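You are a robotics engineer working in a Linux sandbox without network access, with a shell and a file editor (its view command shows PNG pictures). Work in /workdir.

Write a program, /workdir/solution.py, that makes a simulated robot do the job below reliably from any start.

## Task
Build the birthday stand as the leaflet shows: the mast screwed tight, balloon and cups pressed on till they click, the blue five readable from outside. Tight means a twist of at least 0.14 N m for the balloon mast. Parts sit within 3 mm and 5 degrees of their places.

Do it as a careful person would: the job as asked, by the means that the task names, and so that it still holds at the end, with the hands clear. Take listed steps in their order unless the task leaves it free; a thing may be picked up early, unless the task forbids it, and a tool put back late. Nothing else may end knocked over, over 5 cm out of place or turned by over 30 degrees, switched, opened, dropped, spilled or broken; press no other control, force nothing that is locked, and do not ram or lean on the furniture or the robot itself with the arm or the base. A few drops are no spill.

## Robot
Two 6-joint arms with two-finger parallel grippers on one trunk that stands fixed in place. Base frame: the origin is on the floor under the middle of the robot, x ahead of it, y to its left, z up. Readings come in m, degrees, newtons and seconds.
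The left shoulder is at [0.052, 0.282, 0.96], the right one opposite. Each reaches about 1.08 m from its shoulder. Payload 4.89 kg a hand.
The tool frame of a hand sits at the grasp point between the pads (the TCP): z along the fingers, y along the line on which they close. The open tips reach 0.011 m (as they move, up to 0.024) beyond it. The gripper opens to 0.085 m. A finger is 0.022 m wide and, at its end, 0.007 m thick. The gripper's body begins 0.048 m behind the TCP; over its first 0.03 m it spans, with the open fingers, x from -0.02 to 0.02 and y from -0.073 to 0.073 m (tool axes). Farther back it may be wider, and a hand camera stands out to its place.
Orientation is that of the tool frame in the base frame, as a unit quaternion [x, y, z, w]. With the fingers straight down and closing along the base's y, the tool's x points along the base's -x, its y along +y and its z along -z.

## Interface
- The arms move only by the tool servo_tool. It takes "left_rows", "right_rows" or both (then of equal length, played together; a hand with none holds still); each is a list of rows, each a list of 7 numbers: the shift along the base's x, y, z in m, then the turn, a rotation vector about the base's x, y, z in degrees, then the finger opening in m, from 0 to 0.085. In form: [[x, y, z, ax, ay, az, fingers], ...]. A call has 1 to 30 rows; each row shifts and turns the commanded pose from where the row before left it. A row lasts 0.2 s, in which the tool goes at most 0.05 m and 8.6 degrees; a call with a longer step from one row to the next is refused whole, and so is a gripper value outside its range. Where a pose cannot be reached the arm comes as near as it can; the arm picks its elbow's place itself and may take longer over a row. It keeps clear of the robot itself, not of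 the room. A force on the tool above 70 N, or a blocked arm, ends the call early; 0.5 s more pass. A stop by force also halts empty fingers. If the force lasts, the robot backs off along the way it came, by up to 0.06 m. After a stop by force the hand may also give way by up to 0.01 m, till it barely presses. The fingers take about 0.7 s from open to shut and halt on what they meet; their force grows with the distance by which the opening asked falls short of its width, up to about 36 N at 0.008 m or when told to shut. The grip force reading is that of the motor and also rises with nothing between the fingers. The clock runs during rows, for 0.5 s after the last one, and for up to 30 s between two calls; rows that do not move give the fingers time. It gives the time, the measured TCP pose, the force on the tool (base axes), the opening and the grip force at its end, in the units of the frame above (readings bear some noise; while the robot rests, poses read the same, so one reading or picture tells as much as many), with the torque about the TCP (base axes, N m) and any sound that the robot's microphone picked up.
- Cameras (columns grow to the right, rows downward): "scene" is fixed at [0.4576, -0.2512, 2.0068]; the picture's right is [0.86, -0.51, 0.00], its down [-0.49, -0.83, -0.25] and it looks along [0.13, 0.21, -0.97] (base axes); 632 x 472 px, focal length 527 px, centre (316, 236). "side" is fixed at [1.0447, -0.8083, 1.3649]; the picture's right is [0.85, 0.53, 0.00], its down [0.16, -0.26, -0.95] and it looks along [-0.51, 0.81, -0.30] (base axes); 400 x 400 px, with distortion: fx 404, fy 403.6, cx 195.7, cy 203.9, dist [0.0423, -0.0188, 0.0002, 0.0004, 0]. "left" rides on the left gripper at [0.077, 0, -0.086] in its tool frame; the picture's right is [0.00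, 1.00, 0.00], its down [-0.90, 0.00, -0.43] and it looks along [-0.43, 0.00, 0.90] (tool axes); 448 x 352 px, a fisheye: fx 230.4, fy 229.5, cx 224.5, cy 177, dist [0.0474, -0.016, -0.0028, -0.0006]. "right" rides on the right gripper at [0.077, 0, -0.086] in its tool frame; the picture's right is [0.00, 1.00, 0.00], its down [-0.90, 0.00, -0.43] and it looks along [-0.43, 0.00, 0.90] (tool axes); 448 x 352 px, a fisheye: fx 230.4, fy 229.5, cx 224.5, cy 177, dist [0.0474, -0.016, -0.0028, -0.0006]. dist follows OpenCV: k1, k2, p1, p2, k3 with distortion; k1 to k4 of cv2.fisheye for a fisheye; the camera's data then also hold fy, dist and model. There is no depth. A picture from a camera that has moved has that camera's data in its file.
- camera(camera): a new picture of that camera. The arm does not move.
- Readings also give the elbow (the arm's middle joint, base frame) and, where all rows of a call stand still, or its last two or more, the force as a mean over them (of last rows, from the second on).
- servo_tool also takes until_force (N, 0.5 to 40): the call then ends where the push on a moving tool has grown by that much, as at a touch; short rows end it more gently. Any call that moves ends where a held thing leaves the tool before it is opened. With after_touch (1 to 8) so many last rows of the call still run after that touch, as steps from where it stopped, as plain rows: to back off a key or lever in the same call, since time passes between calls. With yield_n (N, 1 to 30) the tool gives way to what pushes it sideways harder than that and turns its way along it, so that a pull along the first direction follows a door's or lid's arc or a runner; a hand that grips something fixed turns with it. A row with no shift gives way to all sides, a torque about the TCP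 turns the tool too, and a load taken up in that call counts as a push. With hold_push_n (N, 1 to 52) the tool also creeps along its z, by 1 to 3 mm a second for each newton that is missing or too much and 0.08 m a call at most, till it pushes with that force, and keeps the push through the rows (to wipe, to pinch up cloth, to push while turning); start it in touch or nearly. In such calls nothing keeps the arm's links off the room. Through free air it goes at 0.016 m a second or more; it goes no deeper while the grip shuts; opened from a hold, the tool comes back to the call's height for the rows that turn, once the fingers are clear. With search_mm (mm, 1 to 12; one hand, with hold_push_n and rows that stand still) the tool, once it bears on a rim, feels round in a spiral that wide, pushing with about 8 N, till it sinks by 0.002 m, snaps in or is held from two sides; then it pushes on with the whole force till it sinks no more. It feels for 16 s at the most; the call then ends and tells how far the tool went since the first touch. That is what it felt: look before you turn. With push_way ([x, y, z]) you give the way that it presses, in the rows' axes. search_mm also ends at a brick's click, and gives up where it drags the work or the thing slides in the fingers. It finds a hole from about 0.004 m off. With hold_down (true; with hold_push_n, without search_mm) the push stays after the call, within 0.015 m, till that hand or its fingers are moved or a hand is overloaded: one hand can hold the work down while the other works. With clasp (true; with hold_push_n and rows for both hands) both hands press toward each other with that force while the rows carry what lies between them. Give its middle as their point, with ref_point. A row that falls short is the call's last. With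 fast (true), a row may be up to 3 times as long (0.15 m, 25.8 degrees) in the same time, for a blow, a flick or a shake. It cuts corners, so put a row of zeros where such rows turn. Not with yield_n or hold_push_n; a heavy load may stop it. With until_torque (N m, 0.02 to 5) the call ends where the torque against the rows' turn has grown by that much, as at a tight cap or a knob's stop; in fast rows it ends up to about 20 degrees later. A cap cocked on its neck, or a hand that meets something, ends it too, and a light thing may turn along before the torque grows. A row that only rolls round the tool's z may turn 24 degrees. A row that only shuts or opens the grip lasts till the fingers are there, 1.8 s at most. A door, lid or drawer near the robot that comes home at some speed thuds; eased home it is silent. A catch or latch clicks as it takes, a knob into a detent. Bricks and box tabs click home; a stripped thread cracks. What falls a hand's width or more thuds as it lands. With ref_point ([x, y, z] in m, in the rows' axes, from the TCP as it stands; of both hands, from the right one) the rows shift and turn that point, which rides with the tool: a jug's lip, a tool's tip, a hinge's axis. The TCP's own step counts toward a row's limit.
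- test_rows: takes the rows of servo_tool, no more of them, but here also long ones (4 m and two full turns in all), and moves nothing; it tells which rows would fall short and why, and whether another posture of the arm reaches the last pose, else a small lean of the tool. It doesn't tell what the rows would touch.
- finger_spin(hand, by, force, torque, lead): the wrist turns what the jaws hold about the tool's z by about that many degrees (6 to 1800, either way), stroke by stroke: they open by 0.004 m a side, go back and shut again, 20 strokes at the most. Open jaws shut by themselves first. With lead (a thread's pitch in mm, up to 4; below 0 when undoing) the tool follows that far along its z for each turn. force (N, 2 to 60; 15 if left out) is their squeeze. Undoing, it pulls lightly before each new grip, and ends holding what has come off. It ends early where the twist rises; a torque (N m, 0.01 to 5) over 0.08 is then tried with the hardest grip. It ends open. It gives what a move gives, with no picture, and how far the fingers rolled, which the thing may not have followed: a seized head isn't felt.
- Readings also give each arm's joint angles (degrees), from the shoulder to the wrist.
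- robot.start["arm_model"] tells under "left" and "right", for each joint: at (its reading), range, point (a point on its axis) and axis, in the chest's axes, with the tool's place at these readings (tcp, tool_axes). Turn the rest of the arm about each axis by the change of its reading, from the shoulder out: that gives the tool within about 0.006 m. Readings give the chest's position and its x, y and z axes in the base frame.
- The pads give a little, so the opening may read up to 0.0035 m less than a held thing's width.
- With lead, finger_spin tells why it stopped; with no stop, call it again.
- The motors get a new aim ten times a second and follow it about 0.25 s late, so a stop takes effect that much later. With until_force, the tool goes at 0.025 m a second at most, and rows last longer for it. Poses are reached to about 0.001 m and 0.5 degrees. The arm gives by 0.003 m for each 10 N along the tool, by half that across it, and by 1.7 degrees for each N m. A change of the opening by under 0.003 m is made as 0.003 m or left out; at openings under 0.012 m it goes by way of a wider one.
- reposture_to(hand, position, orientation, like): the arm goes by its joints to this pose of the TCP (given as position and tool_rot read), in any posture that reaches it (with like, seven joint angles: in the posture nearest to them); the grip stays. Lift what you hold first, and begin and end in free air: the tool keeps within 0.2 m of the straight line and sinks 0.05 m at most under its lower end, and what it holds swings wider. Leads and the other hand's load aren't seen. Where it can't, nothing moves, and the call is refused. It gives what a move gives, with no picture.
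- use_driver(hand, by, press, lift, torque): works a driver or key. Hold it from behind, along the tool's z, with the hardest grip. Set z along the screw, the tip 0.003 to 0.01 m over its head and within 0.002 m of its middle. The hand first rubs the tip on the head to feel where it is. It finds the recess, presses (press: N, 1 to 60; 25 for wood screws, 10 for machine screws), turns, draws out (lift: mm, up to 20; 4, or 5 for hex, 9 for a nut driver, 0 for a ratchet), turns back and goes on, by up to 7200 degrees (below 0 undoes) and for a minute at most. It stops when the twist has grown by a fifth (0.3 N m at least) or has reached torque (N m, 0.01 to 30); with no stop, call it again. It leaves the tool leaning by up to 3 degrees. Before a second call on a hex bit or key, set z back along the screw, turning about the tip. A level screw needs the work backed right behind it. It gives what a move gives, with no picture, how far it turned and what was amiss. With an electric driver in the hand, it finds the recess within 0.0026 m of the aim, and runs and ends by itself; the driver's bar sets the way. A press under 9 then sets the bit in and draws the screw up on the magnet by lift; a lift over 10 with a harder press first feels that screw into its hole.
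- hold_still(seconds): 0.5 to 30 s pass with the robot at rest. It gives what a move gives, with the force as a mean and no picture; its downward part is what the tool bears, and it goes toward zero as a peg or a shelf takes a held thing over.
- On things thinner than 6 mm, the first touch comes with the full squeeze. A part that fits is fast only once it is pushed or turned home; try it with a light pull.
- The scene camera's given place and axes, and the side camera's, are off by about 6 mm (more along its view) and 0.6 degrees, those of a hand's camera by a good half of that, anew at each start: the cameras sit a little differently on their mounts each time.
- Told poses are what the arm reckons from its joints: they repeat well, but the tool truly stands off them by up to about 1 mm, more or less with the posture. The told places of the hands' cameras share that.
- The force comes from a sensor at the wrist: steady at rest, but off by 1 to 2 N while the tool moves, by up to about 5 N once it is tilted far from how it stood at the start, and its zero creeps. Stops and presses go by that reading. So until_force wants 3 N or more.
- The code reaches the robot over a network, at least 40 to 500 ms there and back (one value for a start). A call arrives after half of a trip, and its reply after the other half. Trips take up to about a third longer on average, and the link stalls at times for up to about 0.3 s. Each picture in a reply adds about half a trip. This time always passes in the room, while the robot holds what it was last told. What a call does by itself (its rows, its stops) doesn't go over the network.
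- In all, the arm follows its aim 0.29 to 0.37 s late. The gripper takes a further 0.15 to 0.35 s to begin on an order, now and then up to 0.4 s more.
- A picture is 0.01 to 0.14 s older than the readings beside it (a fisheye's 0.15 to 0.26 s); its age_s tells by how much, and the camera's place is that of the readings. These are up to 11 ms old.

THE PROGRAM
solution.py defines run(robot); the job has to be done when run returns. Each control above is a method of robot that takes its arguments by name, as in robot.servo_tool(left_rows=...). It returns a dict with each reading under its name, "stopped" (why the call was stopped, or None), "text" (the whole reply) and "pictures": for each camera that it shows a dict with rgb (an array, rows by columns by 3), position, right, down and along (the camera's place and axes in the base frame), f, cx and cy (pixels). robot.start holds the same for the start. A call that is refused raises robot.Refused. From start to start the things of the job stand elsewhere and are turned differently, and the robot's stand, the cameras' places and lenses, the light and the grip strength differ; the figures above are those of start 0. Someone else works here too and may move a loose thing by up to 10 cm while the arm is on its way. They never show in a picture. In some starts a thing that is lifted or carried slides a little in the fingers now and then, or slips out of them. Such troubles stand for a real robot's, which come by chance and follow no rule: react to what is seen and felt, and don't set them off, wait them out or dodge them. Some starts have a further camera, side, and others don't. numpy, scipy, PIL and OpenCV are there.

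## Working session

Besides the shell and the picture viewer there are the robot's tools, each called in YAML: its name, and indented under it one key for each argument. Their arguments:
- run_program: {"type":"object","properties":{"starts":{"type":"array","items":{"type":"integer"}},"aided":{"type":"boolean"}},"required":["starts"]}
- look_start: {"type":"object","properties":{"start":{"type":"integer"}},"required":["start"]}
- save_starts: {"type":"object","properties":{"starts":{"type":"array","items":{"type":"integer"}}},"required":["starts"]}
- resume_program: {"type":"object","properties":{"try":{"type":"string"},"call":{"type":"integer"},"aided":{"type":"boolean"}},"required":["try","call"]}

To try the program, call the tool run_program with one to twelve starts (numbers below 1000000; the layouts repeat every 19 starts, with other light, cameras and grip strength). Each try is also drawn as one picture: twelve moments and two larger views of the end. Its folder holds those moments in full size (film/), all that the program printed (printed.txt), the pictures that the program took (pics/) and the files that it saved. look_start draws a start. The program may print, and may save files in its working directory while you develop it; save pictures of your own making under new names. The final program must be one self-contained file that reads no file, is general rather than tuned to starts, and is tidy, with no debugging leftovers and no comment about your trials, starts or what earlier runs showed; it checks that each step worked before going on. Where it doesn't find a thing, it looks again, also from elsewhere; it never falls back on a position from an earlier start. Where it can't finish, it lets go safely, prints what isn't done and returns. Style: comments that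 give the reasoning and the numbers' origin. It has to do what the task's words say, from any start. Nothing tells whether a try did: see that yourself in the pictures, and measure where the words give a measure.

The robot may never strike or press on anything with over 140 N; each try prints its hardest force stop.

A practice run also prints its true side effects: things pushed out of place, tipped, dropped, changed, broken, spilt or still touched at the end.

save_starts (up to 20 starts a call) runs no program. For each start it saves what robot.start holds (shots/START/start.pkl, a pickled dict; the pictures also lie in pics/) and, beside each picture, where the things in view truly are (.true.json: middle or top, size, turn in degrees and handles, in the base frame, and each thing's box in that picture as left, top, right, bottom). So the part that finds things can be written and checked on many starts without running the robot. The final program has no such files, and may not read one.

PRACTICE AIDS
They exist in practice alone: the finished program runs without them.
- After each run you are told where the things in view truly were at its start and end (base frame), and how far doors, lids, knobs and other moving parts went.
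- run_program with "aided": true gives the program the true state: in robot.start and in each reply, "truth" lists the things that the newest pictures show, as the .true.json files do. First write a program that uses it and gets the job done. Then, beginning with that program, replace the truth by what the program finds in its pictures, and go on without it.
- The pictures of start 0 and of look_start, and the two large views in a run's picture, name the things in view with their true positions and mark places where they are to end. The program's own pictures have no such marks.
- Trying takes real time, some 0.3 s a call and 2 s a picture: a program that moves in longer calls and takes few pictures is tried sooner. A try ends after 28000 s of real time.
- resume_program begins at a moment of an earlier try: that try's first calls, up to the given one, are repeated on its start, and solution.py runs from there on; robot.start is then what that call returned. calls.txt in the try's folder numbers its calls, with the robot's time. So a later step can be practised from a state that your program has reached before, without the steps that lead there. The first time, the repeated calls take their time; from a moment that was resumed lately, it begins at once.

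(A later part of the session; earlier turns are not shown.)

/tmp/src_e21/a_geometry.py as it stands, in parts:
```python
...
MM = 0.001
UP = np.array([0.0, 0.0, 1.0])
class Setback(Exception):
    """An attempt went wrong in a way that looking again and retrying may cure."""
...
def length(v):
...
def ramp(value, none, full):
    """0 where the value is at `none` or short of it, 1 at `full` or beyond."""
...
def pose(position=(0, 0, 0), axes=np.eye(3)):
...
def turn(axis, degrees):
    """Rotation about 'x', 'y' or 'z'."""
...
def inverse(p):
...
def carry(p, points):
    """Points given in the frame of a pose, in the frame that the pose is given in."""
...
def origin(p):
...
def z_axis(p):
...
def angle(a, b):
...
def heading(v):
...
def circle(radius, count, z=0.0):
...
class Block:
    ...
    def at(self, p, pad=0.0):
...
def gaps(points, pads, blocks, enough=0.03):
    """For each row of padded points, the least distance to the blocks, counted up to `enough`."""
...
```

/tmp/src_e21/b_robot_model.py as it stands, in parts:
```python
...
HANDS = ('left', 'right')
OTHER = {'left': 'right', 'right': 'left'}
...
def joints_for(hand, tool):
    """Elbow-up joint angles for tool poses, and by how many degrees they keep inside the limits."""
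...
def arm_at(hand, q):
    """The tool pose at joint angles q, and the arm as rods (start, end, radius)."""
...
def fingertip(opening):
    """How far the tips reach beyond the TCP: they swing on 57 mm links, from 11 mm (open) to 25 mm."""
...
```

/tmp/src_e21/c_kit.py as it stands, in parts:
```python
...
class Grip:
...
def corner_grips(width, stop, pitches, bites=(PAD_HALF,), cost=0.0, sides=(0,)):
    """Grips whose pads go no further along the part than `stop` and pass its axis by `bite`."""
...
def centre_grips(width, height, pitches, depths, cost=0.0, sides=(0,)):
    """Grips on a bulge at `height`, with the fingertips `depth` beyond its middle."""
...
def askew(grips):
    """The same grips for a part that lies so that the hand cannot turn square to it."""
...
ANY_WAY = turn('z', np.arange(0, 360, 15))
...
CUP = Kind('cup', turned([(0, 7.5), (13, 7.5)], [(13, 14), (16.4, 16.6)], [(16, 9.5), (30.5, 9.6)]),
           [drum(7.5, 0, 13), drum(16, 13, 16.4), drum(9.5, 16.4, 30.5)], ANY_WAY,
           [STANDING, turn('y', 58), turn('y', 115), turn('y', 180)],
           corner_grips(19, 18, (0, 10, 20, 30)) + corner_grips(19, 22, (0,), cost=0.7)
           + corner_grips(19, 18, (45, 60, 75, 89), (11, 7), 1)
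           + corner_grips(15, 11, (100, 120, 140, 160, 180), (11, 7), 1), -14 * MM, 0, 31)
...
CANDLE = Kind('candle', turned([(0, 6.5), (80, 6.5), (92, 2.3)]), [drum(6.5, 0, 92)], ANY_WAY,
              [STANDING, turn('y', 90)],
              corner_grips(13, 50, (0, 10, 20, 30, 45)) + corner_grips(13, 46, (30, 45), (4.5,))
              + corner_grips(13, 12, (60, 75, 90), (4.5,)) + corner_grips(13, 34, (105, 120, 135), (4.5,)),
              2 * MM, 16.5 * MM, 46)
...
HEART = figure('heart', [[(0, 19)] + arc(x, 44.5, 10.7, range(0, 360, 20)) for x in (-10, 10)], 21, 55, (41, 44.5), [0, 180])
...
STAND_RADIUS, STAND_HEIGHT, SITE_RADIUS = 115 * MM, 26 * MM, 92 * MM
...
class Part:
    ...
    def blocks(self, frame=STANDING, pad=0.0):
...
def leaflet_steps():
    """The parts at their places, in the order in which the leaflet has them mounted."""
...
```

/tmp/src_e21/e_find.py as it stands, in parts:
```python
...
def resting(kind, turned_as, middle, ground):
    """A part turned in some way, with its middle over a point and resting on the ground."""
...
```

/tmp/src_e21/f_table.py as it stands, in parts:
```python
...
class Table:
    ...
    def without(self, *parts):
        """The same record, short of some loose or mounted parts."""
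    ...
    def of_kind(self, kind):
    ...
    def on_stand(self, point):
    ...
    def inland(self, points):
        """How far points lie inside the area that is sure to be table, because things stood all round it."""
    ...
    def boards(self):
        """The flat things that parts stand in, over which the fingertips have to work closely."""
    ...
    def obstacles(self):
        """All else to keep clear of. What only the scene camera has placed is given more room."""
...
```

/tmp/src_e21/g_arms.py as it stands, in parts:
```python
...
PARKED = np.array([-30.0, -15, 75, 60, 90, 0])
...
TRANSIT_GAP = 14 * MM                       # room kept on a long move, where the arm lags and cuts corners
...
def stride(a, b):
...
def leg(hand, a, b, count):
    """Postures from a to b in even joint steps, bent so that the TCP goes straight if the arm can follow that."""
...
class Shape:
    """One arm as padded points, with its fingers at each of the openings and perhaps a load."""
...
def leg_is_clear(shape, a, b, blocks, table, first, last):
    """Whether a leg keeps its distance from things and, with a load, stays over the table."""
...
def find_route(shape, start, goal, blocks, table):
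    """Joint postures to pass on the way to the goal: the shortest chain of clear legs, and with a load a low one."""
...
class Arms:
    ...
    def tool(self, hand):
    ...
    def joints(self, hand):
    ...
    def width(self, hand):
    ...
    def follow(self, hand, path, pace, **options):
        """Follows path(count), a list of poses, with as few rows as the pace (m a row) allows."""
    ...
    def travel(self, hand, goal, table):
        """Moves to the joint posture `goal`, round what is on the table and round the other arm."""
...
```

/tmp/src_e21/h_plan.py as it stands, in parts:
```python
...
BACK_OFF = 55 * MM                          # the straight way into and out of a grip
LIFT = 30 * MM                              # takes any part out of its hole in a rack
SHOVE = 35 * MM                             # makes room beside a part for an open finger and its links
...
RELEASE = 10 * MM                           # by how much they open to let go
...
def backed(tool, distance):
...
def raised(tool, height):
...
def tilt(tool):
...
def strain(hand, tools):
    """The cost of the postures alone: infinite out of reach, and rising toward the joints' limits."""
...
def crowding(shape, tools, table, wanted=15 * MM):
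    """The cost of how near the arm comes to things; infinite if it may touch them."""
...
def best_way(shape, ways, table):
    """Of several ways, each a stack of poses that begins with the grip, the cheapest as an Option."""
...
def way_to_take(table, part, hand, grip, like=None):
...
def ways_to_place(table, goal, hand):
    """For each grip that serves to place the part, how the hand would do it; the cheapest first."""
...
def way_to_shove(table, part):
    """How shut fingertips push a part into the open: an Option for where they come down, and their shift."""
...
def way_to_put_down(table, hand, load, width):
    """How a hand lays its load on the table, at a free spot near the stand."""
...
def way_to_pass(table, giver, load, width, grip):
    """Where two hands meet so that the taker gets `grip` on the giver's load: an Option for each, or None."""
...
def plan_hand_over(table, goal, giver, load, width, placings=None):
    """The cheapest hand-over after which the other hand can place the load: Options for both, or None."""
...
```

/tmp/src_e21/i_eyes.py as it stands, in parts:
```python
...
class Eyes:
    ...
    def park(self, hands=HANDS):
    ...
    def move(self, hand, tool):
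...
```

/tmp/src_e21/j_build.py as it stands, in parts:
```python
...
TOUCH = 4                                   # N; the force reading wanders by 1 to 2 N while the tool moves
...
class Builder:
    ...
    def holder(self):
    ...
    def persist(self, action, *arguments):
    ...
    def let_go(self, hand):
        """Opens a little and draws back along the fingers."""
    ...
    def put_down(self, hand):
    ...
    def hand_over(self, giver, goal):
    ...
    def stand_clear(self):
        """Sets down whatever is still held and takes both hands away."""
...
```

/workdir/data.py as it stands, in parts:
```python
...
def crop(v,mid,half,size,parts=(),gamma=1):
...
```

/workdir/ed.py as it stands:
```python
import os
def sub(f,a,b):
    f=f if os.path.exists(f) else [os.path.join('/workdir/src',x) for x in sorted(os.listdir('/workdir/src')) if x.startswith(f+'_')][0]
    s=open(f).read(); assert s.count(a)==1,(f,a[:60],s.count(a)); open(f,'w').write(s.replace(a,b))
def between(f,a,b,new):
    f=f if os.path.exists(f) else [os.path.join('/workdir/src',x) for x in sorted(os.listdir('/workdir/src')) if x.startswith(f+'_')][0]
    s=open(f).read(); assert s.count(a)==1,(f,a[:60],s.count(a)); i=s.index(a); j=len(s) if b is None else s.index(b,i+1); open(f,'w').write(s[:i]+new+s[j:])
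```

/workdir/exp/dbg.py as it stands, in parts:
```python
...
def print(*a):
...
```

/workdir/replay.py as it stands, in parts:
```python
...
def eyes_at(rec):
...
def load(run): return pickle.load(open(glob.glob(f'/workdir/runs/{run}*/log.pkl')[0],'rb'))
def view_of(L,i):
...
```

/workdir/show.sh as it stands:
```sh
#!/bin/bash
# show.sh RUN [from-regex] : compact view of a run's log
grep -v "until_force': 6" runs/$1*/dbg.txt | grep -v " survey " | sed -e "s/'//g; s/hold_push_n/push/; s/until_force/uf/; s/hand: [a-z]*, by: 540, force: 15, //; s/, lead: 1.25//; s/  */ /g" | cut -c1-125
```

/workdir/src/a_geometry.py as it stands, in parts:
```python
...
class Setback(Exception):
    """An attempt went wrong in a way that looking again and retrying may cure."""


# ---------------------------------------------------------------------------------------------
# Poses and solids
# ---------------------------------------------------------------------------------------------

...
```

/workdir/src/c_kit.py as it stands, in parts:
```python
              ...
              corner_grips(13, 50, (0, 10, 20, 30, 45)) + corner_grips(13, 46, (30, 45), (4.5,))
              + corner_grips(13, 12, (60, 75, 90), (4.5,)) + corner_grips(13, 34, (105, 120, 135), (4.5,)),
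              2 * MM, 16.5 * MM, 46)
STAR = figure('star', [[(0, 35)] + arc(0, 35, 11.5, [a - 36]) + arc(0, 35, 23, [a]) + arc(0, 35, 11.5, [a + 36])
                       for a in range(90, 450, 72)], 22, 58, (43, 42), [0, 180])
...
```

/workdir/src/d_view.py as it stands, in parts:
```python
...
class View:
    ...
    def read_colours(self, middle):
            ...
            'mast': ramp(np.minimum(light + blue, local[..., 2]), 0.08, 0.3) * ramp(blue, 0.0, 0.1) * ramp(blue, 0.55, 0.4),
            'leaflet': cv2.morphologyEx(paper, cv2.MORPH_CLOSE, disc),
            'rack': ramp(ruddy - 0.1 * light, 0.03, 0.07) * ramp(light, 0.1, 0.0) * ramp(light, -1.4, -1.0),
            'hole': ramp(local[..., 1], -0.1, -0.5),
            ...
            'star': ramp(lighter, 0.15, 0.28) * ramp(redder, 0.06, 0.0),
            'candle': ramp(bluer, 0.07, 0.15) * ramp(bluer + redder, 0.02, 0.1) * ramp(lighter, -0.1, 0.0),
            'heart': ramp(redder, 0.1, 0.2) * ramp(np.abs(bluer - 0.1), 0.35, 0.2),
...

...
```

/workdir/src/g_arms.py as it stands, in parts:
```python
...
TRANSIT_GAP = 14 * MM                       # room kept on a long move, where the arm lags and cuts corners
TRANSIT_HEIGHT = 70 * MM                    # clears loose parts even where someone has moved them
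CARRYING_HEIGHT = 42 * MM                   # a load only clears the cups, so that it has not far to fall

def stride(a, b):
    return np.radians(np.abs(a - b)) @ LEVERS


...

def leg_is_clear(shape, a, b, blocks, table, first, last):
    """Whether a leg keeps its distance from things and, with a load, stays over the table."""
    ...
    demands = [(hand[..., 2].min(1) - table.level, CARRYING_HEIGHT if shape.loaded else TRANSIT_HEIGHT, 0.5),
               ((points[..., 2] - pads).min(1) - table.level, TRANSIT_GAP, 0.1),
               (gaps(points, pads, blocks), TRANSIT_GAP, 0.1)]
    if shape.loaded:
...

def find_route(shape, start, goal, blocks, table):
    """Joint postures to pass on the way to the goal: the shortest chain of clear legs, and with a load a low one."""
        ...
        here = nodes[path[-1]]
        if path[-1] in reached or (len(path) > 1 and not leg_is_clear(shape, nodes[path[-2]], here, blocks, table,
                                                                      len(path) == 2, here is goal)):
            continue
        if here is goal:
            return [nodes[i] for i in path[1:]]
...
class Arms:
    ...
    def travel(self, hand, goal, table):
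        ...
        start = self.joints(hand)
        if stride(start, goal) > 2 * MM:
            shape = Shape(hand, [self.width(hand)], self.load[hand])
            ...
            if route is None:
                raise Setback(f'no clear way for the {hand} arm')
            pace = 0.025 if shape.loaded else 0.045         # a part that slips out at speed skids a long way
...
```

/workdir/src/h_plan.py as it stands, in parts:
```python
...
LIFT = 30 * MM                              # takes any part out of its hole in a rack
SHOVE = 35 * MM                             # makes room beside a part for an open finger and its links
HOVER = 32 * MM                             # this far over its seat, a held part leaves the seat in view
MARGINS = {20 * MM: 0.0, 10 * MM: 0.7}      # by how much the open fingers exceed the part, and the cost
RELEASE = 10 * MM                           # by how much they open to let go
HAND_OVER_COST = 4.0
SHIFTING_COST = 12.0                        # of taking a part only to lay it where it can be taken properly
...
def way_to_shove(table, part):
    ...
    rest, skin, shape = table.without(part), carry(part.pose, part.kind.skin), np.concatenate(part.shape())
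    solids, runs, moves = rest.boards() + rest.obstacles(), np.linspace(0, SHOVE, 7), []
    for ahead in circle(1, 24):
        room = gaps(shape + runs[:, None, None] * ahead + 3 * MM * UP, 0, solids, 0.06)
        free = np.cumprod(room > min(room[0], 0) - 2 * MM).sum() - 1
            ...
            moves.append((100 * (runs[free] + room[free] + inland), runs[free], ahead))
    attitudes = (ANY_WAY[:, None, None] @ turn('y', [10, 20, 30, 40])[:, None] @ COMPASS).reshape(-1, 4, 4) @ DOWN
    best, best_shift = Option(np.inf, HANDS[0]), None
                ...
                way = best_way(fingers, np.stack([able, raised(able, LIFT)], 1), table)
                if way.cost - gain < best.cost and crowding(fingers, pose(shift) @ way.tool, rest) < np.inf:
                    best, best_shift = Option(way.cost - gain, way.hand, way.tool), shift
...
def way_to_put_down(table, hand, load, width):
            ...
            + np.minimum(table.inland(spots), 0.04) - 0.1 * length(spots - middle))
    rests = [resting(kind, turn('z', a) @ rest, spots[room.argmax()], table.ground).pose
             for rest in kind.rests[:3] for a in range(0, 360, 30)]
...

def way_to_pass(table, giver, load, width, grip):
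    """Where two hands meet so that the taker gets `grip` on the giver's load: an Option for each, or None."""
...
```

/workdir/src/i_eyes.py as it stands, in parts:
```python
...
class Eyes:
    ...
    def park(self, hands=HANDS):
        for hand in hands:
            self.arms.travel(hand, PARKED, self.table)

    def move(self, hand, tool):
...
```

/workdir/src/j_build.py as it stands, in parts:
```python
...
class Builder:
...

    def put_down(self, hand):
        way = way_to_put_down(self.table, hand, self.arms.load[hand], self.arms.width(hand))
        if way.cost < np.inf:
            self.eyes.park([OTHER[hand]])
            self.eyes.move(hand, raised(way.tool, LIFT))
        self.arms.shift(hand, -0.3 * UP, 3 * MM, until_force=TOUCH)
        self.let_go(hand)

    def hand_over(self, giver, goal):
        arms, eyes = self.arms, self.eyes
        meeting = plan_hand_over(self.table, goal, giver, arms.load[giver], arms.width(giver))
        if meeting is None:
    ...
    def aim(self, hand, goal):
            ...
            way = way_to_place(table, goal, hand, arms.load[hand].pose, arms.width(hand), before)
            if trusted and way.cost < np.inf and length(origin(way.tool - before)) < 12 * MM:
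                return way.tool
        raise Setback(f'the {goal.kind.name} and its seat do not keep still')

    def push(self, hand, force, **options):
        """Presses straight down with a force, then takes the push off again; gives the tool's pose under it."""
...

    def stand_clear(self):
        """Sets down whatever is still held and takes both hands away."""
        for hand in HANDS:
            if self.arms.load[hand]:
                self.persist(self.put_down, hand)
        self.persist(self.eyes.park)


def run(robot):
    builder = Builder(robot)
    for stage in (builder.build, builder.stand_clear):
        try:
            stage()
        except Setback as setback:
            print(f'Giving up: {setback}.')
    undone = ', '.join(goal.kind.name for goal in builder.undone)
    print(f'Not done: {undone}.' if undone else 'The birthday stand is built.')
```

View /workdir/v/a.png

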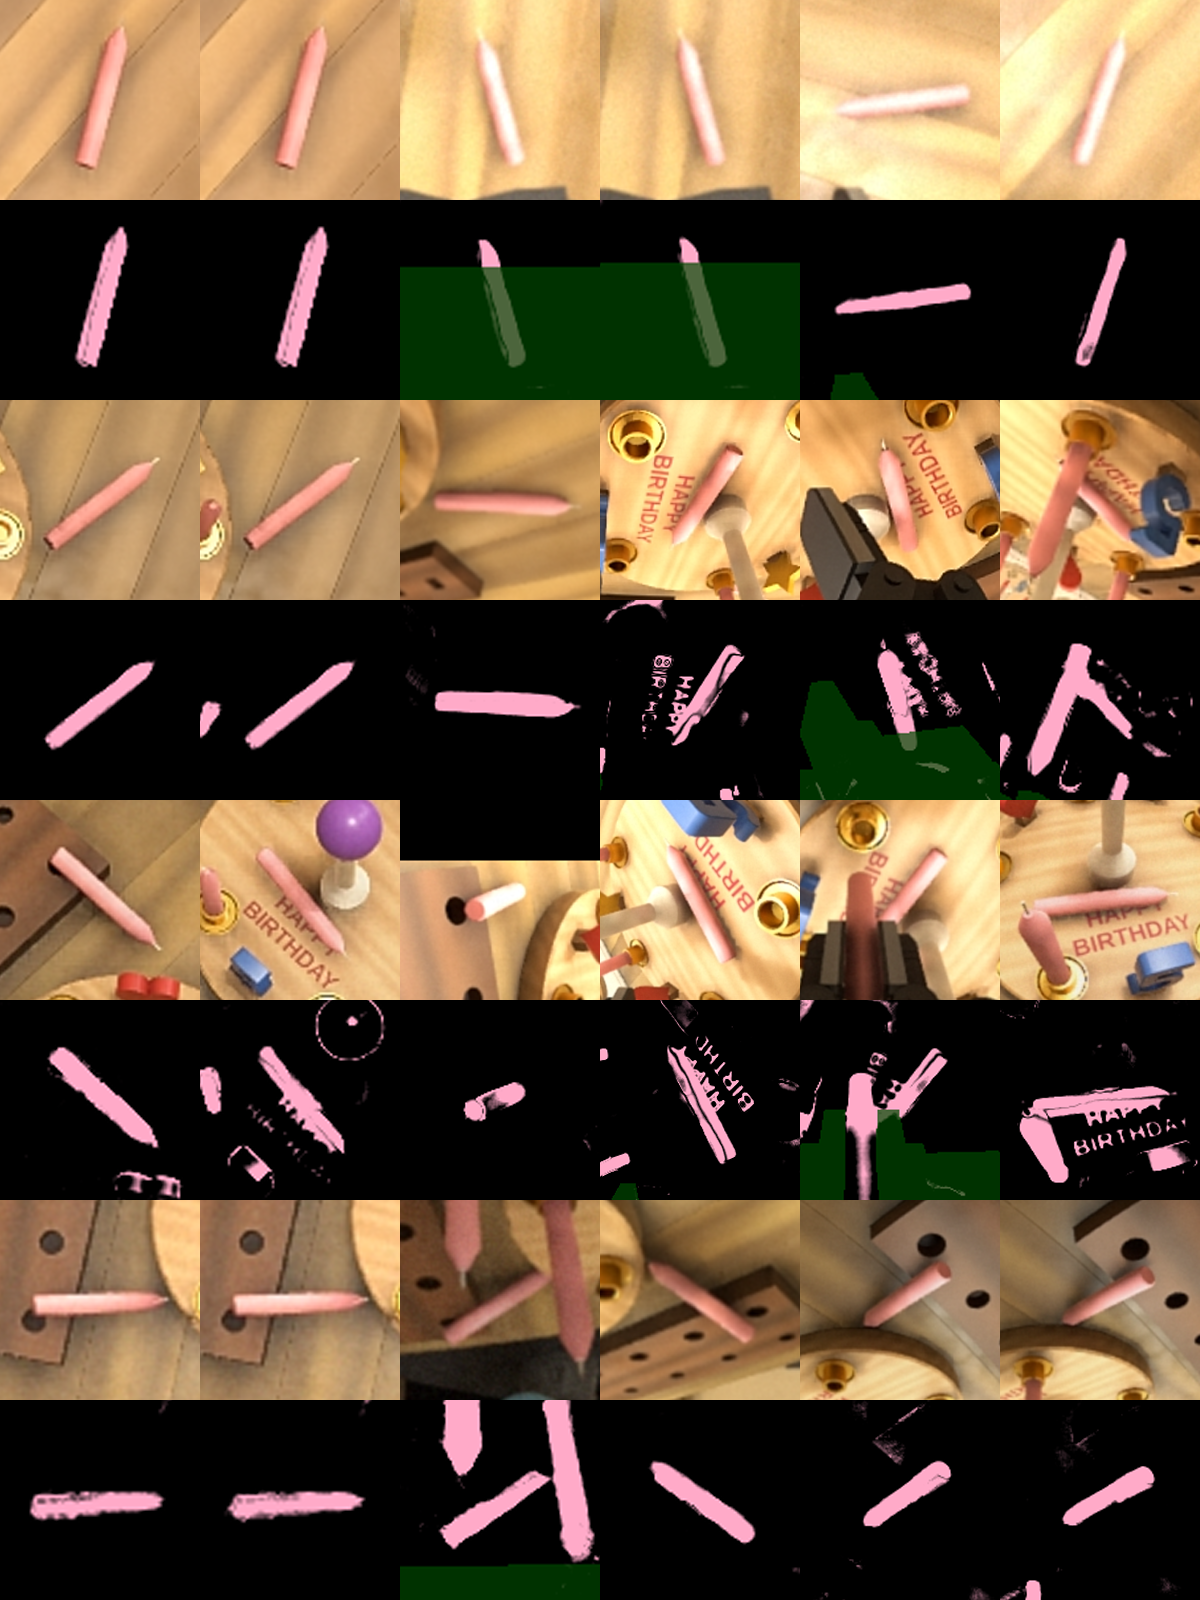

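```bash
cd /workdir && nproc && python3 - <<'E'
from ed import *
sub('d',"ramp(bluer + redder, 0.02, 0.1) * ramp(lighter, -0.1, 0.0)","ramp(bluer + redder, 0.02, 0.1) * ramp(lighter, -0.3, -0.2)")
E
cat > /tmp/t43.py <<'E'
"""random candles lying on the stand: can they be gripped?"""
import sys,time; sys.path[:0]=['/workdir']
from replay import *
from multiprocessing import Pool
states=[]
for run in ('027_start60','027_start62','027_start64','031_start72','031_start73','031_start75'):
    L=load(run)
    states+=[r for r in L if r['what']=='confirm' and r['args'][1][1][0]=='candle'][:5]
states=[dict(state=r['state']) for r in states]
base=list(CANDLE.grips)
def sets():
    yield 'base',base
    yield 'askew',askew(corner_grips(13, 12, (60, 90), (4.5,)) + corner_grips(13, 34, (120,), (4.5,)))
    yield 'mid',centre_grips(13,46,(60,90,120),(4.5,))+centre_grips(13,70,(60,90,120),(4.5,))
    yield 'midaskew',askew(centre_grips(13,46,(60,90,120),(4.5,)))
    yield 'topaskew',askew(centre_grips(13,70,(60,90,120),(4.5,)))
    yield 'mid50',[Grip(g.tool,g.width,g.cost+5,s) for g in centre_grips(13,46,(60,90,120),(4.5,)) for s in (-50,50)]
def one(k):
    cv2.setNumThreads(1)
    rng=np.random.default_rng(k); e=eyes_at(states[k%len(states)]); T=e.table
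    while True:
        p=resting(CANDLE,turn('z',rng.uniform(0,360))@turn('y',90),origin(T.stand)+np.r_[rng.uniform(-.1,.1,2),0],T.ground)
        if T.on_stand(p.middle) and length((p.middle-origin(T.stand))[:2])<0.085 and gaps(carry(p.pose,CANDLE.skin)[None],0,[b for m in T.mounted for b in m.blocks(T.stand)])[0]>0: break
    out=[]
    for name,G in sets():
        ok=''
        for lee in (0,3*MM):
            T.leeway=lee
            ok+='Y' if any(way_to_take(T,p,h,g).cost<np.inf for g in G for h in HANDS) else '.'
        out.append(ok)
    loc=carry(inverse(T.stand),p.middle)
    return k,sum(m.kind is CANDLE for m in T.mounted),round(length(loc[:2])*1000),round(min(angle(z_axis(p.pose),(p.middle-origin(T.stand))*[1,1,0]),180-angle(z_axis(p.pose),(p.middle-origin(T.stand))*[1,1,0]))),out
t=time.time(); R=Pool(2).map(one,range(30))
print([n for n,_ in sets()])
for r in R: print(*r[:4],*r[4])
print(time.time()-t)
E
timeout 570 python3 /tmp/t43.py
```

```text
2
['base', 'askew', 'mid', 'midaskew', 'topaskew', 'mid50']
0 0 53 69 .. YY .. .. .. ..
1 1 81 24 YY YY .. YY .. ..
2 2 57 27 YY YY .. .. .. ..
3 3 83 27 YY YY YY .. YY ..
4 4 33 78 .. .. .. .. .. ..
5 0 69 53 .. .. .. .. .. ..
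6 1 63 44 .. .. .. .. .. ..
7 2 71 53 YY YY .. .. .. ..
8 3 67 12 .. .. .. .. .. ..
9 4 65 30 .. .. .. .. .. ..
10 0 49 85 .. .. .. .. .. ..
11 1 34 80 .. .. .. .. .. ..
12 2 71 58 YY YY .. YY .. ..
13 3 77 54 .. YY .. .. .. ..
14 4 30 69 .. .. .. .. .. ..
15 0 70 84 .. .. .. .. .. ..
16 0 74 39 .. YY YY .. .. ..
17 1 69 46 YY YY .. .. .. ..
18 2 60 84 YY YY .. .. .. ..
19 3 58 71 YY YY .. .. .. ..
20 0 54 40 .. YY .. .. .. ..
21 0 63 39 .. .. .. .. .. ..
22 1 54 34 .. .. .. .. .. ..
23 2 79 41 YY YY YY .. .. ..
24 3 46 42 .. .. .. .. .. ..
25 0 56 73 YY YY .. .. .. ..
26 0 63 68 YY YY .. .. .. ..
27 1 84 7 YY YY YY YY YY YY
28 2 47 36 .. .. .. .. .. ..
29 3 62 64 .. .. .. .. .. ..
158.20341849327087
```

```bash
cd /workdir && python3 - <<'E'
s=open('/tmp/t43.py').read()
a=s.index("    yield 'askew'"); b=s.index("def one")
s=s[:a]+"""    for h,P in ((4,(90,115,140)),(78,(40,65,90)),(25,(45,135)),(62,(45,135))):
        yield f'h{h}',centre_grips(13,h,P,(4.5,))
        yield f'h{h}a',askew(centre_grips(13,h,P,(4.5,)))
"""+s[b:]
s=s.replace("range(30)","[0,4,5,6,8,9,10,11,13,14,15,16,20,21,22,24,28,29]")
open('/tmp/t43b.py','w').write(s)
E
timeout 570 python3 /tmp/t43b.py
```

```text
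['base', 'h4', 'h4a', 'h78', 'h78a', 'h25', 'h25a', 'h62', 'h62a']
0 0 53 69 .. .. .. .. .. .. .. .. ..
4 4 33 78 .. .. .. .. .. .. .. .. ..
5 0 69 53 .. .. .. .. .. .. .. .. ..
6 1 63 44 .. .. .. .. .. .. .. .. ..
8 3 67 12 .. .. .. .. .. .. .. .. ..
9 4 65 30 .. .. .. .. .. .. .. .. ..
10 0 49 85 .. .. .. .. .. .. .. .. ..
11 1 34 80 .. .. .. .. .. .. .. .. ..
13 3 77 54 .. .. YY .. .. .. .. .. ..
14 4 30 69 .. .. .. .. .. .. .. .. ..
15 0 70 84 .. .. .. .. .. .. .. .. ..
16 0 74 39 .. .. YY .. .. .. .. .. ..
20 0 54 40 .. .. .. .. .. .. .. .. ..
21 0 63 39 .. .. .. .. .. .. .. .. ..
22 1 54 34 .. .. .. .. .. .. .. .. ..
24 3 46 42 .. .. .. .. .. .. .. .. ..
28 2 47 36 .. .. .. .. .. .. .. .. ..
29 3 62 64 .. .. .. .. .. .. .. .. ..
99.99952816963196
```

```bash
cd /workdir && cat > /tmp/t44.py <<'E'
import sys,time; sys.path[:0]=['/workdir']
from replay import *
L=load('031_start74')
i=next(i for i,r in enumerate(L) if r['what']=='confirm' and r['n']>=720)
for r in L[i:]:
    if r['what']=='mount': break
    last=r
e=eyes_at(last); T=e.table; part=T.of_kind(HEART)[0]; goal=[g for g in leaflet_steps() if g.kind is HEART][0]
print(part.middle, z_axis(part.pose), origin(T.stand), [ (np.round(r.middle,3), heading(r.pose[:3,0])) for r in T.racks.values()])
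def desc(g): return f"w{g.width*1000:.0f} tips{np.round(carry(g.tool,(0,0,fingertip(g.width)))*1000)} z{np.round(z_axis(g.tool),2)} x{np.round(g.tool[:3,0],1)}"
T2=T.without(part)
pl={h:ways_to_place(T2,goal,h) for h in HANDS}
for h in HANDS: print(h,[(round(p.cost,1),desc(p.grip)) for p in pl[h]][:4],len(pl[h]))
for h in HANDS:
    for g in HEART.grips:
        w=way_to_take(T2,part,h,g)
        if w.cost<np.inf:
            ld=Part(HEART,inverse(g.tool))
            m=plan_hand_over(T2,goal,h,ld,g.width,pl[OTHER[h]])
            pd=way_to_put_down(T2,h,ld,g.width)
            print(h,round(w.cost,1),desc(g),'meet',m and round(m[0].cost,1),'putdown',round(pd.cost,1),None if pd.tool is None else np.round(origin(pd.tool),3))
E
timeout 570 python3 /tmp/t44.py; ./show.sh 031_start74 | awk '/#721 confirm/,/#749 confirm/'
```

```text
[ 0.766 -0.12   0.976] [ 0.816 -0.578  0.001] [ 0.634 -0.03   0.996] [(array([0.489, 0.114, 0.98 ]), np.float64(44.942027369753646)), (array([ 0.739, -0.248,  0.98 ]), np.float64(43.19712246211538))]
left [(np.float64(0.9), 'w12 tips[ 3.  0. 34.] z[ 0.64  0.   -0.77] x[-0.8  0.  -0.6]'), (np.float64(0.9), 'w12 tips[-3.  0. 34.] z[-0.64  0.   -0.77] x[ 0.8 -0.  -0.6]'), (np.float64(1.3), 'w12 tips[ 1.  0. 32.] z[ 0.5   0.   -0.87] x[-0.9  0.  -0.5]'), (np.float64(1.3), 'w12 tips[-1.  0. 32.] z[-0.5   0.   -0.87] x[ 0.9 -0.  -0.5]')] 20
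right [(np.float64(0.9), 'w12 tips[ 3.  0. 34.] z[ 0.64  0.   -0.77] x[-0.8  0.  -0.6]'), (np.float64(0.9), 'w12 tips[-3.  0. 34.] z[-0.64  0.   -0.77] x[ 0.8 -0.  -0.6]'), (np.float64(1.3), 'w12 tips[ 1.  0. 32.] z[ 0.5   0.   -0.87] x[-0.9  0.  -0.5]'), (np.float64(1.3), 'w12 tips[-1.  0. 32.] z[-0.5   0.   -0.87] x[ 0.9 -0.  -0.5]')] 20
right 7.7 w41 tips[ 0.  5. 44.] z[ 0.  1. -0.] x[-0. -0. -1.] meet None putdown inf None
right 7.7 w41 tips[-0. -5. 44.] z[-0. -1. -0.] x[ 0.  0. -1.] meet None putdown inf None
right 7.7 w41 tips[ 0.  5. 44.] z[ 0.  1. -0.] x[-0.  0.  1.] meet None putdown inf None
right 7.7 w41 tips[-0. -5. 44.] z[-0. -1. -0.] x[ 0. -0.  1.] meet None putdown inf None
 #721 confirm heart 0.74 err [-0.8 -1.1 0.3] tilt 90.0/90 yaw 54/55.0
 #726 locate 0.70 err [-0.9 -1.1 0.3] tilt 90.0/90 yaw 55/55.0
 #732 locate 0.67 err [-0.8 -1.1 0.3] tilt 89.9/90 yaw 55/55.0
 #738 t1670 r {uf: 4} p[ 0.7719 -0.1233 0.9945] F[-0.5, -1.6, 1.7] w0.0415 TOUCH 
Trying again: the heart has to be taken anew.
 #749 confirm heart 0.74 err [-0.4 -1.2 0.3] tilt 90.0/90 yaw 54/54.0
```

```bash
cd /workdir && cat >> /tmp/t44.py <<'E'
g=[g for g in HEART.grips if way_to_take(T2,part,'right',g).cost<np.inf][0]; load_=Part(HEART,inverse(g.tool)); table=T2; hand='right'; width=g.width
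kind, middle = HEART, origin(table.stand)
spots = np.concatenate([circle(radius, 24) for radius in (0.16, 0.2, 0.25)]) + middle - STAND_HEIGHT * UP
room = (gaps(spots[:, None], kind.radius, table.boards() + table.obstacles(), 0.05)+ np.minimum(table.inland(spots), 0.04) - 0.1 * length(spots - middle))
for k in np.argsort(-room)[:10]:
    rests = [resting(kind, turn('z', a) @ rest, spots[k], table.ground).pose for rest in kind.rests[:3] for a in range(0, 360, 30)]
    tools = (np.array(rests)[:, None] @ kind.twins @ inverse(load_.pose)).reshape(-1, 4, 4)
    tools = raised(tools[tilt(tools) < 62], 3 * MM)
    t=time.time(); w=best_way(Shape(hand, [width, width + RELEASE]), np.stack([tools, raised(tools, LIFT), backed(tools, BACK_OFF)], 1), table)
    print(np.round(spots[k],3),round(room[k],3),round(table.inland(spots[k]),3),len(tools),(strain(hand,tools)<np.inf).sum(),w.cost,round(time.time()-t,2))
E
timeout 570 python3 /tmp/t44.py | tail -10
```

```text
[ 0.834 -0.03   0.97 ] 0.07 0.084 24 22 inf 0.0
[ 0.828 -0.081  0.97 ] 0.07 0.094 24 24 0.056185076196363655 0.0
[ 0.876 -0.094  0.97 ] 0.065 0.044 24 8 inf 0.0
[ 0.851 -0.155  0.97 ] 0.062 0.045 24 22 0.008825961174161531 0.0
[ 0.808 -0.13   0.97 ] 0.052 0.091 24 24 0.0 0.0
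[0.676 0.125 0.97 ] 0.045 0.088 24 22 0.0 0.0
[0.714 0.109 0.97 ] 0.045 0.072 24 22 0.08437429760660886 0.0
[0.748 0.083 0.97 ] 0.045 0.067 24 22 0.5870998649585984 0.01
[0.773 0.05  0.97 ] 0.045 0.072 24 22 0.9472211768760687 0.01
[0.789 0.012 0.97 ] 0.045 0.088 24 22 0.2924335062365106 0.01
```

```bash
cd /workdir && ./show.sh 031_start71 | awk '/#479 confirm/,/#588 confirm/' | cut -c1-110; cat > /tmp/t45.py <<'E'
import sys,time; sys.path[:0]=['/workdir']
from replay import *
L=load('031_start71')
pan=[]
for i,r in enumerate(L):
    if r['what']=='locate' and 480<r['n']<600:
        e=eyes_at(L[i+1]); T=e.table; part=T.of_kind(CUP)[0]; T.leeway=3*MM
        way,shift=way_to_shove(T,part)
        tips=carry(way.tool,(0,0,fingertip(0)))
        print(r['n'],np.round(part.middle,3),np.round(z_axis(part.pose),2),way.hand,round(way.cost,1),'tips',np.round((tips-part.middle)*1000),'shift',np.round(shift*1000),'z',np.round(z_axis(way.tool),2))
        v=view_of(L,r['args'][0][0][1]); pan.append(crop(v,part.middle,110,400,[part]))
cv2.imwrite('v/a.png',np.vstack([np.hstack(pan[:3]),np.hstack(pan[3:6])]))
print(origin(T.stand),T.leaflet.pose)
E
timeout 570 python3 /tmp/t45.py
```

```text
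 #479 confirm cup 0.46 err [-1.7 2. 0.1] tilt 0.0/81 yaw 0/-66.0
 #485 locate 0.54 err [0.1 1.4 0.8] tilt 83.9/81 yaw -38/-66.0
 bearing -2.2
 #491 t1114 l {uf: 4} p[0.7457 0.1495 1.001 ] F[-1.3, 1.1, -2.2] w0.0 
 #492 t1117 l {uf: 4} p[0.7778 0.1315 1.001 ] F[-1.6, 1.5, -1.8] w0.0 
Trying again: the cup had to be pushed into the open.
 #501 confirm cup 0.44 err [-2.8 2.2 1.1] tilt 0.0/62 yaw 0/-97.0
 #507 locate 0.65 err [-0.4 0.9 0.4] tilt 63.5/62 yaw 125/-97.0
 bearing -1.0
 #513 t1185 l {uf: 4} p[0.8188 0.0842 1.0003] F[-1.1, 0.8, -1.0] w0.0 
 #514 t1189 l {uf: 4} p[0.7884 0.1138 1.0007] F[-1.0, 0.3, -1.4] w0.0 
Trying again: the cup had to be pushed into the open.
 #523 confirm cup 0.46 err [-1.7 4.9 1.1] tilt 0.0/62 yaw 0/-99.0
 #529 locate 0.63 err [ 0.3 0.9 -0.3] tilt 63.5/62 yaw 145/-99.0
 bearing -0.8
 #534 t1263 l {uf: 4} p[0.7979 0.1134 1.0008] F[-0.6, 0.7, -0.6] w0.0 
 #535 t1267 l {uf: 4} p[0.7684 0.1429 1.0007] F[-1.7, -0.5, -1.1] w0.0 
Trying again: the cup had to be pushed into the open.
 #544 confirm cup 0.57 err [-2.8 5.2 1.1] tilt 0.0/61 yaw -0/-125.0
 #550 locate 0.62 err [ 0.9 0.8 -0.4] tilt 61.9/61 yaw 19/-125.0
 bearing -1.2
 #556 t1334 l {uf: 4} p[0.7202 0.1825 0.9999] F[-1.9, 1.1, -1.2] w0.0 
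 #557 t1337 l {uf: 4} p[0.7497 0.1522 1.0004] F[-1.0, 1.5, -0.1] w0.0 
Trying again: the cup had to be pushed into the open.
 #566 confirm cup 0.50 err [-1.1 2.5 1.1] tilt 0.0/61 yaw 0/-105.0
 #572 locate 0.53 err [0.2 1.1 0.5] tilt 62.3/61 yaw 65/-105.0
 bearing -0.8
 #578 t1404 l {uf: 4} p[0.7937 0.1106 1.002 ] F[-2.1, -0.1, 0.2] w0.0 
 #579 t1408 l {uf: 4} p[0.7633 0.1403 1.0022] F[-1.7, -0.8, 0.1] w0.0 
Trying again: the cup had to be pushed into the open.
 #588 confirm cup 0.71 err [4.6 1.3 1.1] tilt 0.0/62 yaw -0/-124.0
485 [0.777 0.131 0.986] [0.79 0.61 0.11] left -2.0 tips [-25.  14.  -8.] shift [ 32. -19.   0.] z [ 0.3  -0.17 -0.94]
507 [0.8   0.113 0.984] [0.88 0.17 0.45] left -3.5 tips [-20.  20.  -7.] shift [ 30. -30.   0.] z [ 0.15 -0.09 -0.98]
529 [0.776 0.138 0.984] [0.88 0.14 0.45] left -3.0 tips [ 21. -21.  -7.] shift [-30.  30.   0.] z [ 0.09  0.33 -0.94]
550 [0.749 0.164 0.984] [0.68 0.57 0.47] left -2.8 tips [ 21. -21.  -7.] shift [-30.  30.   0.] z [-0.12  0.12 -0.98]
572 [0.769 0.135 0.984] [ 0.88 -0.12  0.46] left -4.7 tips [ 22. -22.  -7.] shift [-30.  30.   0.] z [-0.12  0.12 -0.98]
594 [0.754 0.163 0.985] [-0.85 -0.02 -0.53] right -1.9 tips [ 20. -20.  -8.] shift [-30.  30.   0.] z [ 0.17  0.3  -0.94]
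[0.686 0.037 0.996] [[ 0.72   0.694  0.     0.726]
 [-0.694  0.72  -0.     0.207]
 [-0.     0.     1.     0.97 ]
 [ 0.     0.     0.     1.   ]]
```

View /workdir/v/a.png

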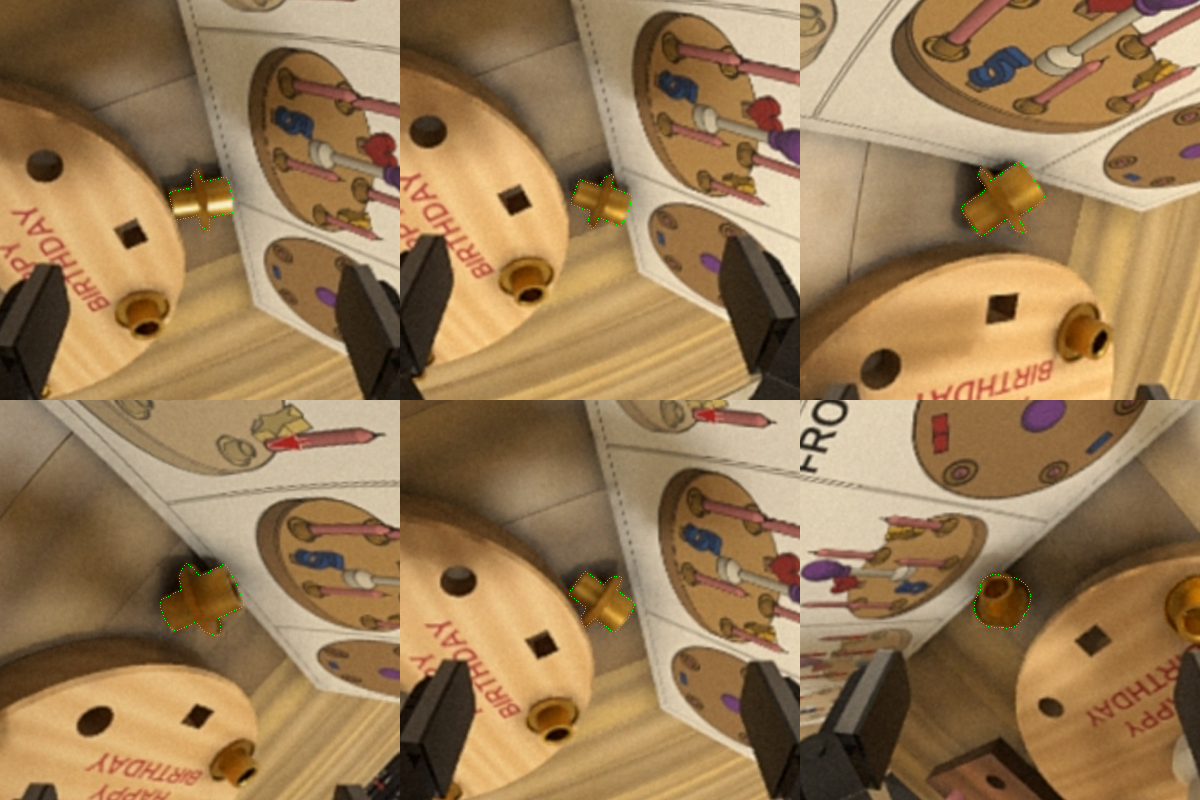

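```bash
cd /workdir && python3 - <<'E'
from ed import *
# tight-route fallback
sub('g',"TRANSIT_HEIGHT = 70","CREEPING_GAP = 3 * MM                       # and on a slow one, out of a tight spot\nTRANSIT_HEIGHT = 70")
sub('g',"def leg_is_clear(shape, a, b, blocks, table, first, last):","def leg_is_clear(shape, a, b, blocks, table, gap, first, last):")
sub('g',"""               ((points[..., 2] - pads).min(1) - table.level, TRANSIT_GAP, 0.1),
               (gaps(points, pads, blocks), TRANSIT_GAP, 0.1)]""","""               ((points[..., 2] - pads).min(1) - table.level, gap, 0.1), (gaps(points, pads, blocks), gap, 0.1)]""")
sub('g',"def find_route(shape, start, goal, blocks, table):","def find_route(shape, start, goal, blocks, table, gap):")
sub('g',"""        if path[-1] in reached or (len(path) > 1 and not leg_is_clear(shape, nodes[path[-2]], here, blocks, table,
                                                                      len(path) == 2, here is goal)):
            continue
""","""        if path[-1] in reached:
            continue
        if len(path) > 1 and not leg_is_clear(shape, nodes[path[-2]], here, blocks, table, gap, len(path) == 2, here is goal):
            continue
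""")
between('g',"        if stride(start, goal) > 2 * MM:",None,'''        if stride(start, goal) < 2 * MM:
            return
        shape = Shape(hand, [self.width(hand)], self.load[hand])
        blocks = (table.boards() + table.obstacles() if table.leaflet else []) + self.blocks(OTHER[hand])
        route = find_route(shape, start, goal, blocks, table, TRANSIT_GAP)
        pace = 0.025 if shape.loaded else 0.045             # a part that slips out at speed skids a long way
        if route is None:
            route, pace = find_route(shape, start, goal, blocks, table, CREEPING_GAP), 0.01
        if route is None:
            raise Setback(f'no clear way for the {hand} arm')
        for stop in route:
            here = self.joints(hand)
            if not self.follow(hand, lambda count: arm_at(hand, leg(hand, here, stop, count))[0], pace):
                raise Setback(f'the {hand} arm was stopped on its way: {self.reading["stopped"]}')

    def hinders(self, hand, tools):
        """Whether the other arm is so near any of these poses that the robot may hold this one back."""
        points, pads = Shape(hand, [self.width(hand) + RELEASE]).at(joints_for(hand, tools)[0])
        return gaps(points, pads, self.blocks(OTHER[hand])).min() < 25 * MM
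''')
sub('h',"RELEASE = 10 * MM                           # by how much they open to let go\n","")
sub('g',"\n\ndef stride(a, b):","RELEASE = 10 * MM                           # by how much the fingers open to let go\n\n\ndef stride(a, b):")
sub('i',"""        for hand in hands:
            self.arms.travel(hand, PARKED, self.table)
""","""        with contextlib.suppress(Setback):  # one arm may have to wait for the other
            self.arms.travel(hands[0], PARKED, self.table)
        for hand in reversed(hands):
            self.arms.travel(hand, PARKED, self.table)
""")
sub('j',"""length(origin(way.tool - before)) < 12 * MM:
                return way.tool
""","""length(origin(way.tool - before)) < 12 * MM:
                if arms.hinders(hand, np.array([way.tool, backed(way.tool, BACK_OFF)])):
                    eyes.park([OTHER[hand]])
                return way.tool
""")
# giving up
between('j',"    def stand_clear(self):",None,'''    def stand_clear(self):
        """Sets down whatever is still held and takes both hands away."""
        while self.holder():
            self.put_down(self.holder())
        self.eyes.park()


def run(robot):
    builder = Builder(robot)
    for stage in (builder.build, lambda: builder.persist(builder.stand_clear)):
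        try:
            stage()
        except Setback as setback:
            print(f'Giving up: {setback}.')
    undone = ', '.join(goal.kind.name for goal in builder.undone)
    print(f'Not done: {undone}.' if undone else 'The birthday stand is built.')
''')
between('j',"    def put_down(self, hand):","    def hand_over(",'''    def put_down(self, hand):
        """Lays the load at a free spot or, if there is no way to one, right below the hand."""
        way = way_to_put_down(self.table, hand, self.arms.load[hand], self.arms.width(hand))
        if way.cost < np.inf:
            with contextlib.suppress(NoRoute):
                self.eyes.park([OTHER[hand]])
                self.eyes.move(hand, raised(way.tool, LIFT))
        self.arms.shift(hand, -0.3 * UP, 3 * MM, until_force=TOUCH)
        self.let_go(hand)

''')
sub('g',"raise Setback(f'no clear way for the {hand} arm')","raise NoRoute(f'no clear way for the {hand} arm')")
sub('i',"with contextlib.suppress(Setback):  # one arm","with contextlib.suppress(NoRoute):  # one arm")
sub('a','''may cure."""
''','''may cure."""


class NoRoute(Setback):
    """An arm was not moved, as it has no clear way to where it should go."""
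''')
# put-down spots
between('h',"    rests = [resting(kind, turn('z', a) @ rest, spots[room.argmax()]","def way_to_pass(",'''    for spot in spots[np.argsort(-room)[:16]]:
        rests = [resting(kind, turn('z', a) @ rest, spot, table.ground).pose
                 for rest in kind.rests[:3] for a in range(0, 360, 30)]
        tools = (np.array(rests)[:, None] @ kind.twins @ inverse(load.pose)).reshape(-1, 4, 4)
        tools = raised(tools[tilt(tools) < 62], 3 * MM)
        ways = np.stack([tools, raised(tools, LIFT), backed(tools, BACK_OFF)], 1)
        way = best_way(Shape(hand, [width, width + RELEASE]), ways, table)
        if way.cost < np.inf:
            break
    return way


''')
# longer shoves
sub('h',"SHOVE = 35 * MM                             # makes room beside a part for an open finger and its links","ELBOW_ROOM = 35 * MM                        # beside a part, for an open finger and its links")
sub('h',"rest.boards() + rest.obstacles(), np.linspace(0, SHOVE, 7), []","rest.boards() + rest.obstacles(), np.arange(0, 81, 5) * MM, []")
between('h',"        room = gaps(shape + runs[:, None, None] * ahead","    attitudes = (ANY_WAY",'''        room = gaps(shape + runs[:, None, None] * ahead + 3 * MM * UP, 0, solids, ELBOW_ROOM)
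        inland = np.minimum(table.inland(part.middle + runs[:, None] * ahead), 0.02)
        gains = 100 * (np.minimum(runs, ELBOW_ROOM) + 2 * (room + inland) - runs / 10)
        free = np.flatnonzero(np.cumprod(room > min(room[0], 0) - 2 * MM) * (runs > 10 * MM))
        if len(free):
            moves.append((gains[free].max(), runs[free][gains[free].argmax()], ahead))
''')
sub('h',"""                if way.cost - gain < best.cost and crowding(fingers, pose(shift) @ way.tool, rest) < np.inf:""",
"""                stages = pose(np.linspace(0.25, 1, 4)[:, None] * shift)
                if way.cost - gain < best.cost and crowding(fingers, stages @ way.tool, rest).max() < np.inf:""")
# askew grips for a lying candle
sub('c',"""corner_grips(13, 34, (105, 120, 135), (4.5,)),
""","""corner_grips(13, 34, (105, 120, 135), (4.5,))
              + askew(corner_grips(13, 12, (60, 90), (4.5,)) + corner_grips(13, 34, (120,), (4.5,))),
""")
E
cat /tmp/t30.py; sed -n '1,/^def one/p' /tmp/t28.py | head -30; python3 /tmp/t45.py
```

```text
"""locate replays on ordinary runs: t30.py RUN,RUN"""
import sys,time; sys.path[:0]=['/workdir']
from replay import *
from multiprocessing import Pool
def one(run):
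    cv2.setNumThreads(1); L=load(run); out=[]
    for r in L:
        if r['what']=='locate':
            e=eyes_at(r); a=args_of(L,r,e); t0=time.time()
            try: p=e.locate(*a)
            except Setback as s: out.append((run,r['n'],a[1].kind.name,99,99,0,-1,str(s),0)); continue
            te=truth_err(a[0][1],p) or truth_err(a[0][0],p); k=[f is p for f,_ in e.debug].index(True)
            out.append((run,r['n'],p.kind.name,length(te[0]),te[1],te[2] if not p.kind.round else 0,k,' '.join('[%.0f/%.0f e%.1f t%.0f]'%(f.score*100,c*100,length(truth_err(a[0][0],f)[0]),angle(z_axis(f.pose),UP)) for f,c in e.debug[:4]),time.time()-t0))
    return out
if __name__=='__main__':
    R=sum(Pool(2).map(one,sys.argv[1].split(','),1),[])
    for x in R:
        if x[6]>=2 or x[6]<0 or x[3]>(4 if x[2]=='balloon' else 2.6) or abs(x[4])>4 or min(abs(x[5]),abs(abs(x[5])-180))>5: print(x[0],x[1],x[2],'e%.1f dt%.1f dy%.1f pick%d'%x[3:7],x[7])
    print(len(R),collections.Counter(x[6] for x in R),'mean err %.2f time %.1f'%(np.mean([min(x[3],9) for x in R]),np.mean([x[8] for x in R])))
"""survey + confirm + locate on the drop set"""
import sys,time; sys.path[:0]=['/workdir']
from dropset import *
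from multiprocessing import Pool
verbose='-v' in sys.argv; argv=[a for a in sys.argv[1:] if a!='-v']
def one(name):
485 [0.777 0.131 0.986] [0.79 0.61 0.11] left -1.4 tips [-19.  25.  -8.] shift [ 20. -12.   0.] z [ 0.24  0.24 -0.94]
507 [0.8   0.113 0.984] [0.88 0.17 0.45] left -5.4 tips [-20.  20.  -7.] shift [ 30. -30.   0.] z [ 0.15 -0.09 -0.98]
529 [0.776 0.138 0.984] [0.88 0.14 0.45] left -4.2 tips [ 21. -21.  -7.] shift [-30.  30.   0.] z [ 0.09  0.33 -0.94]
550 [0.749 0.164 0.984] [0.68 0.57 0.47] left -4.1 tips [ 21. -21.  -7.] shift [-30.  30.   0.] z [-0.12  0.12 -0.98]
572 [0.769 0.135 0.984] [ 0.88 -0.12  0.46] left -7.4 tips [-21.  21.  -7.] shift [ 55. -55.   0.] z [ 0.12 -0.12 -0.98]
594 [0.754 0.163 0.985] [-0.85 -0.02 -0.53] right -2.7 tips [ 20. -20.  -8.] shift [-30.  30.   0.] z [ 0.17  0.3  -0.94]
[0.686 0.037 0.996] [[ 0.72   0.694  0.     0.726]
 [-0.694  0.72  -0.     0.207]
 [-0.     0.     1.     0.97 ]
 [ 0.     0.     0.     1.   ]]
```

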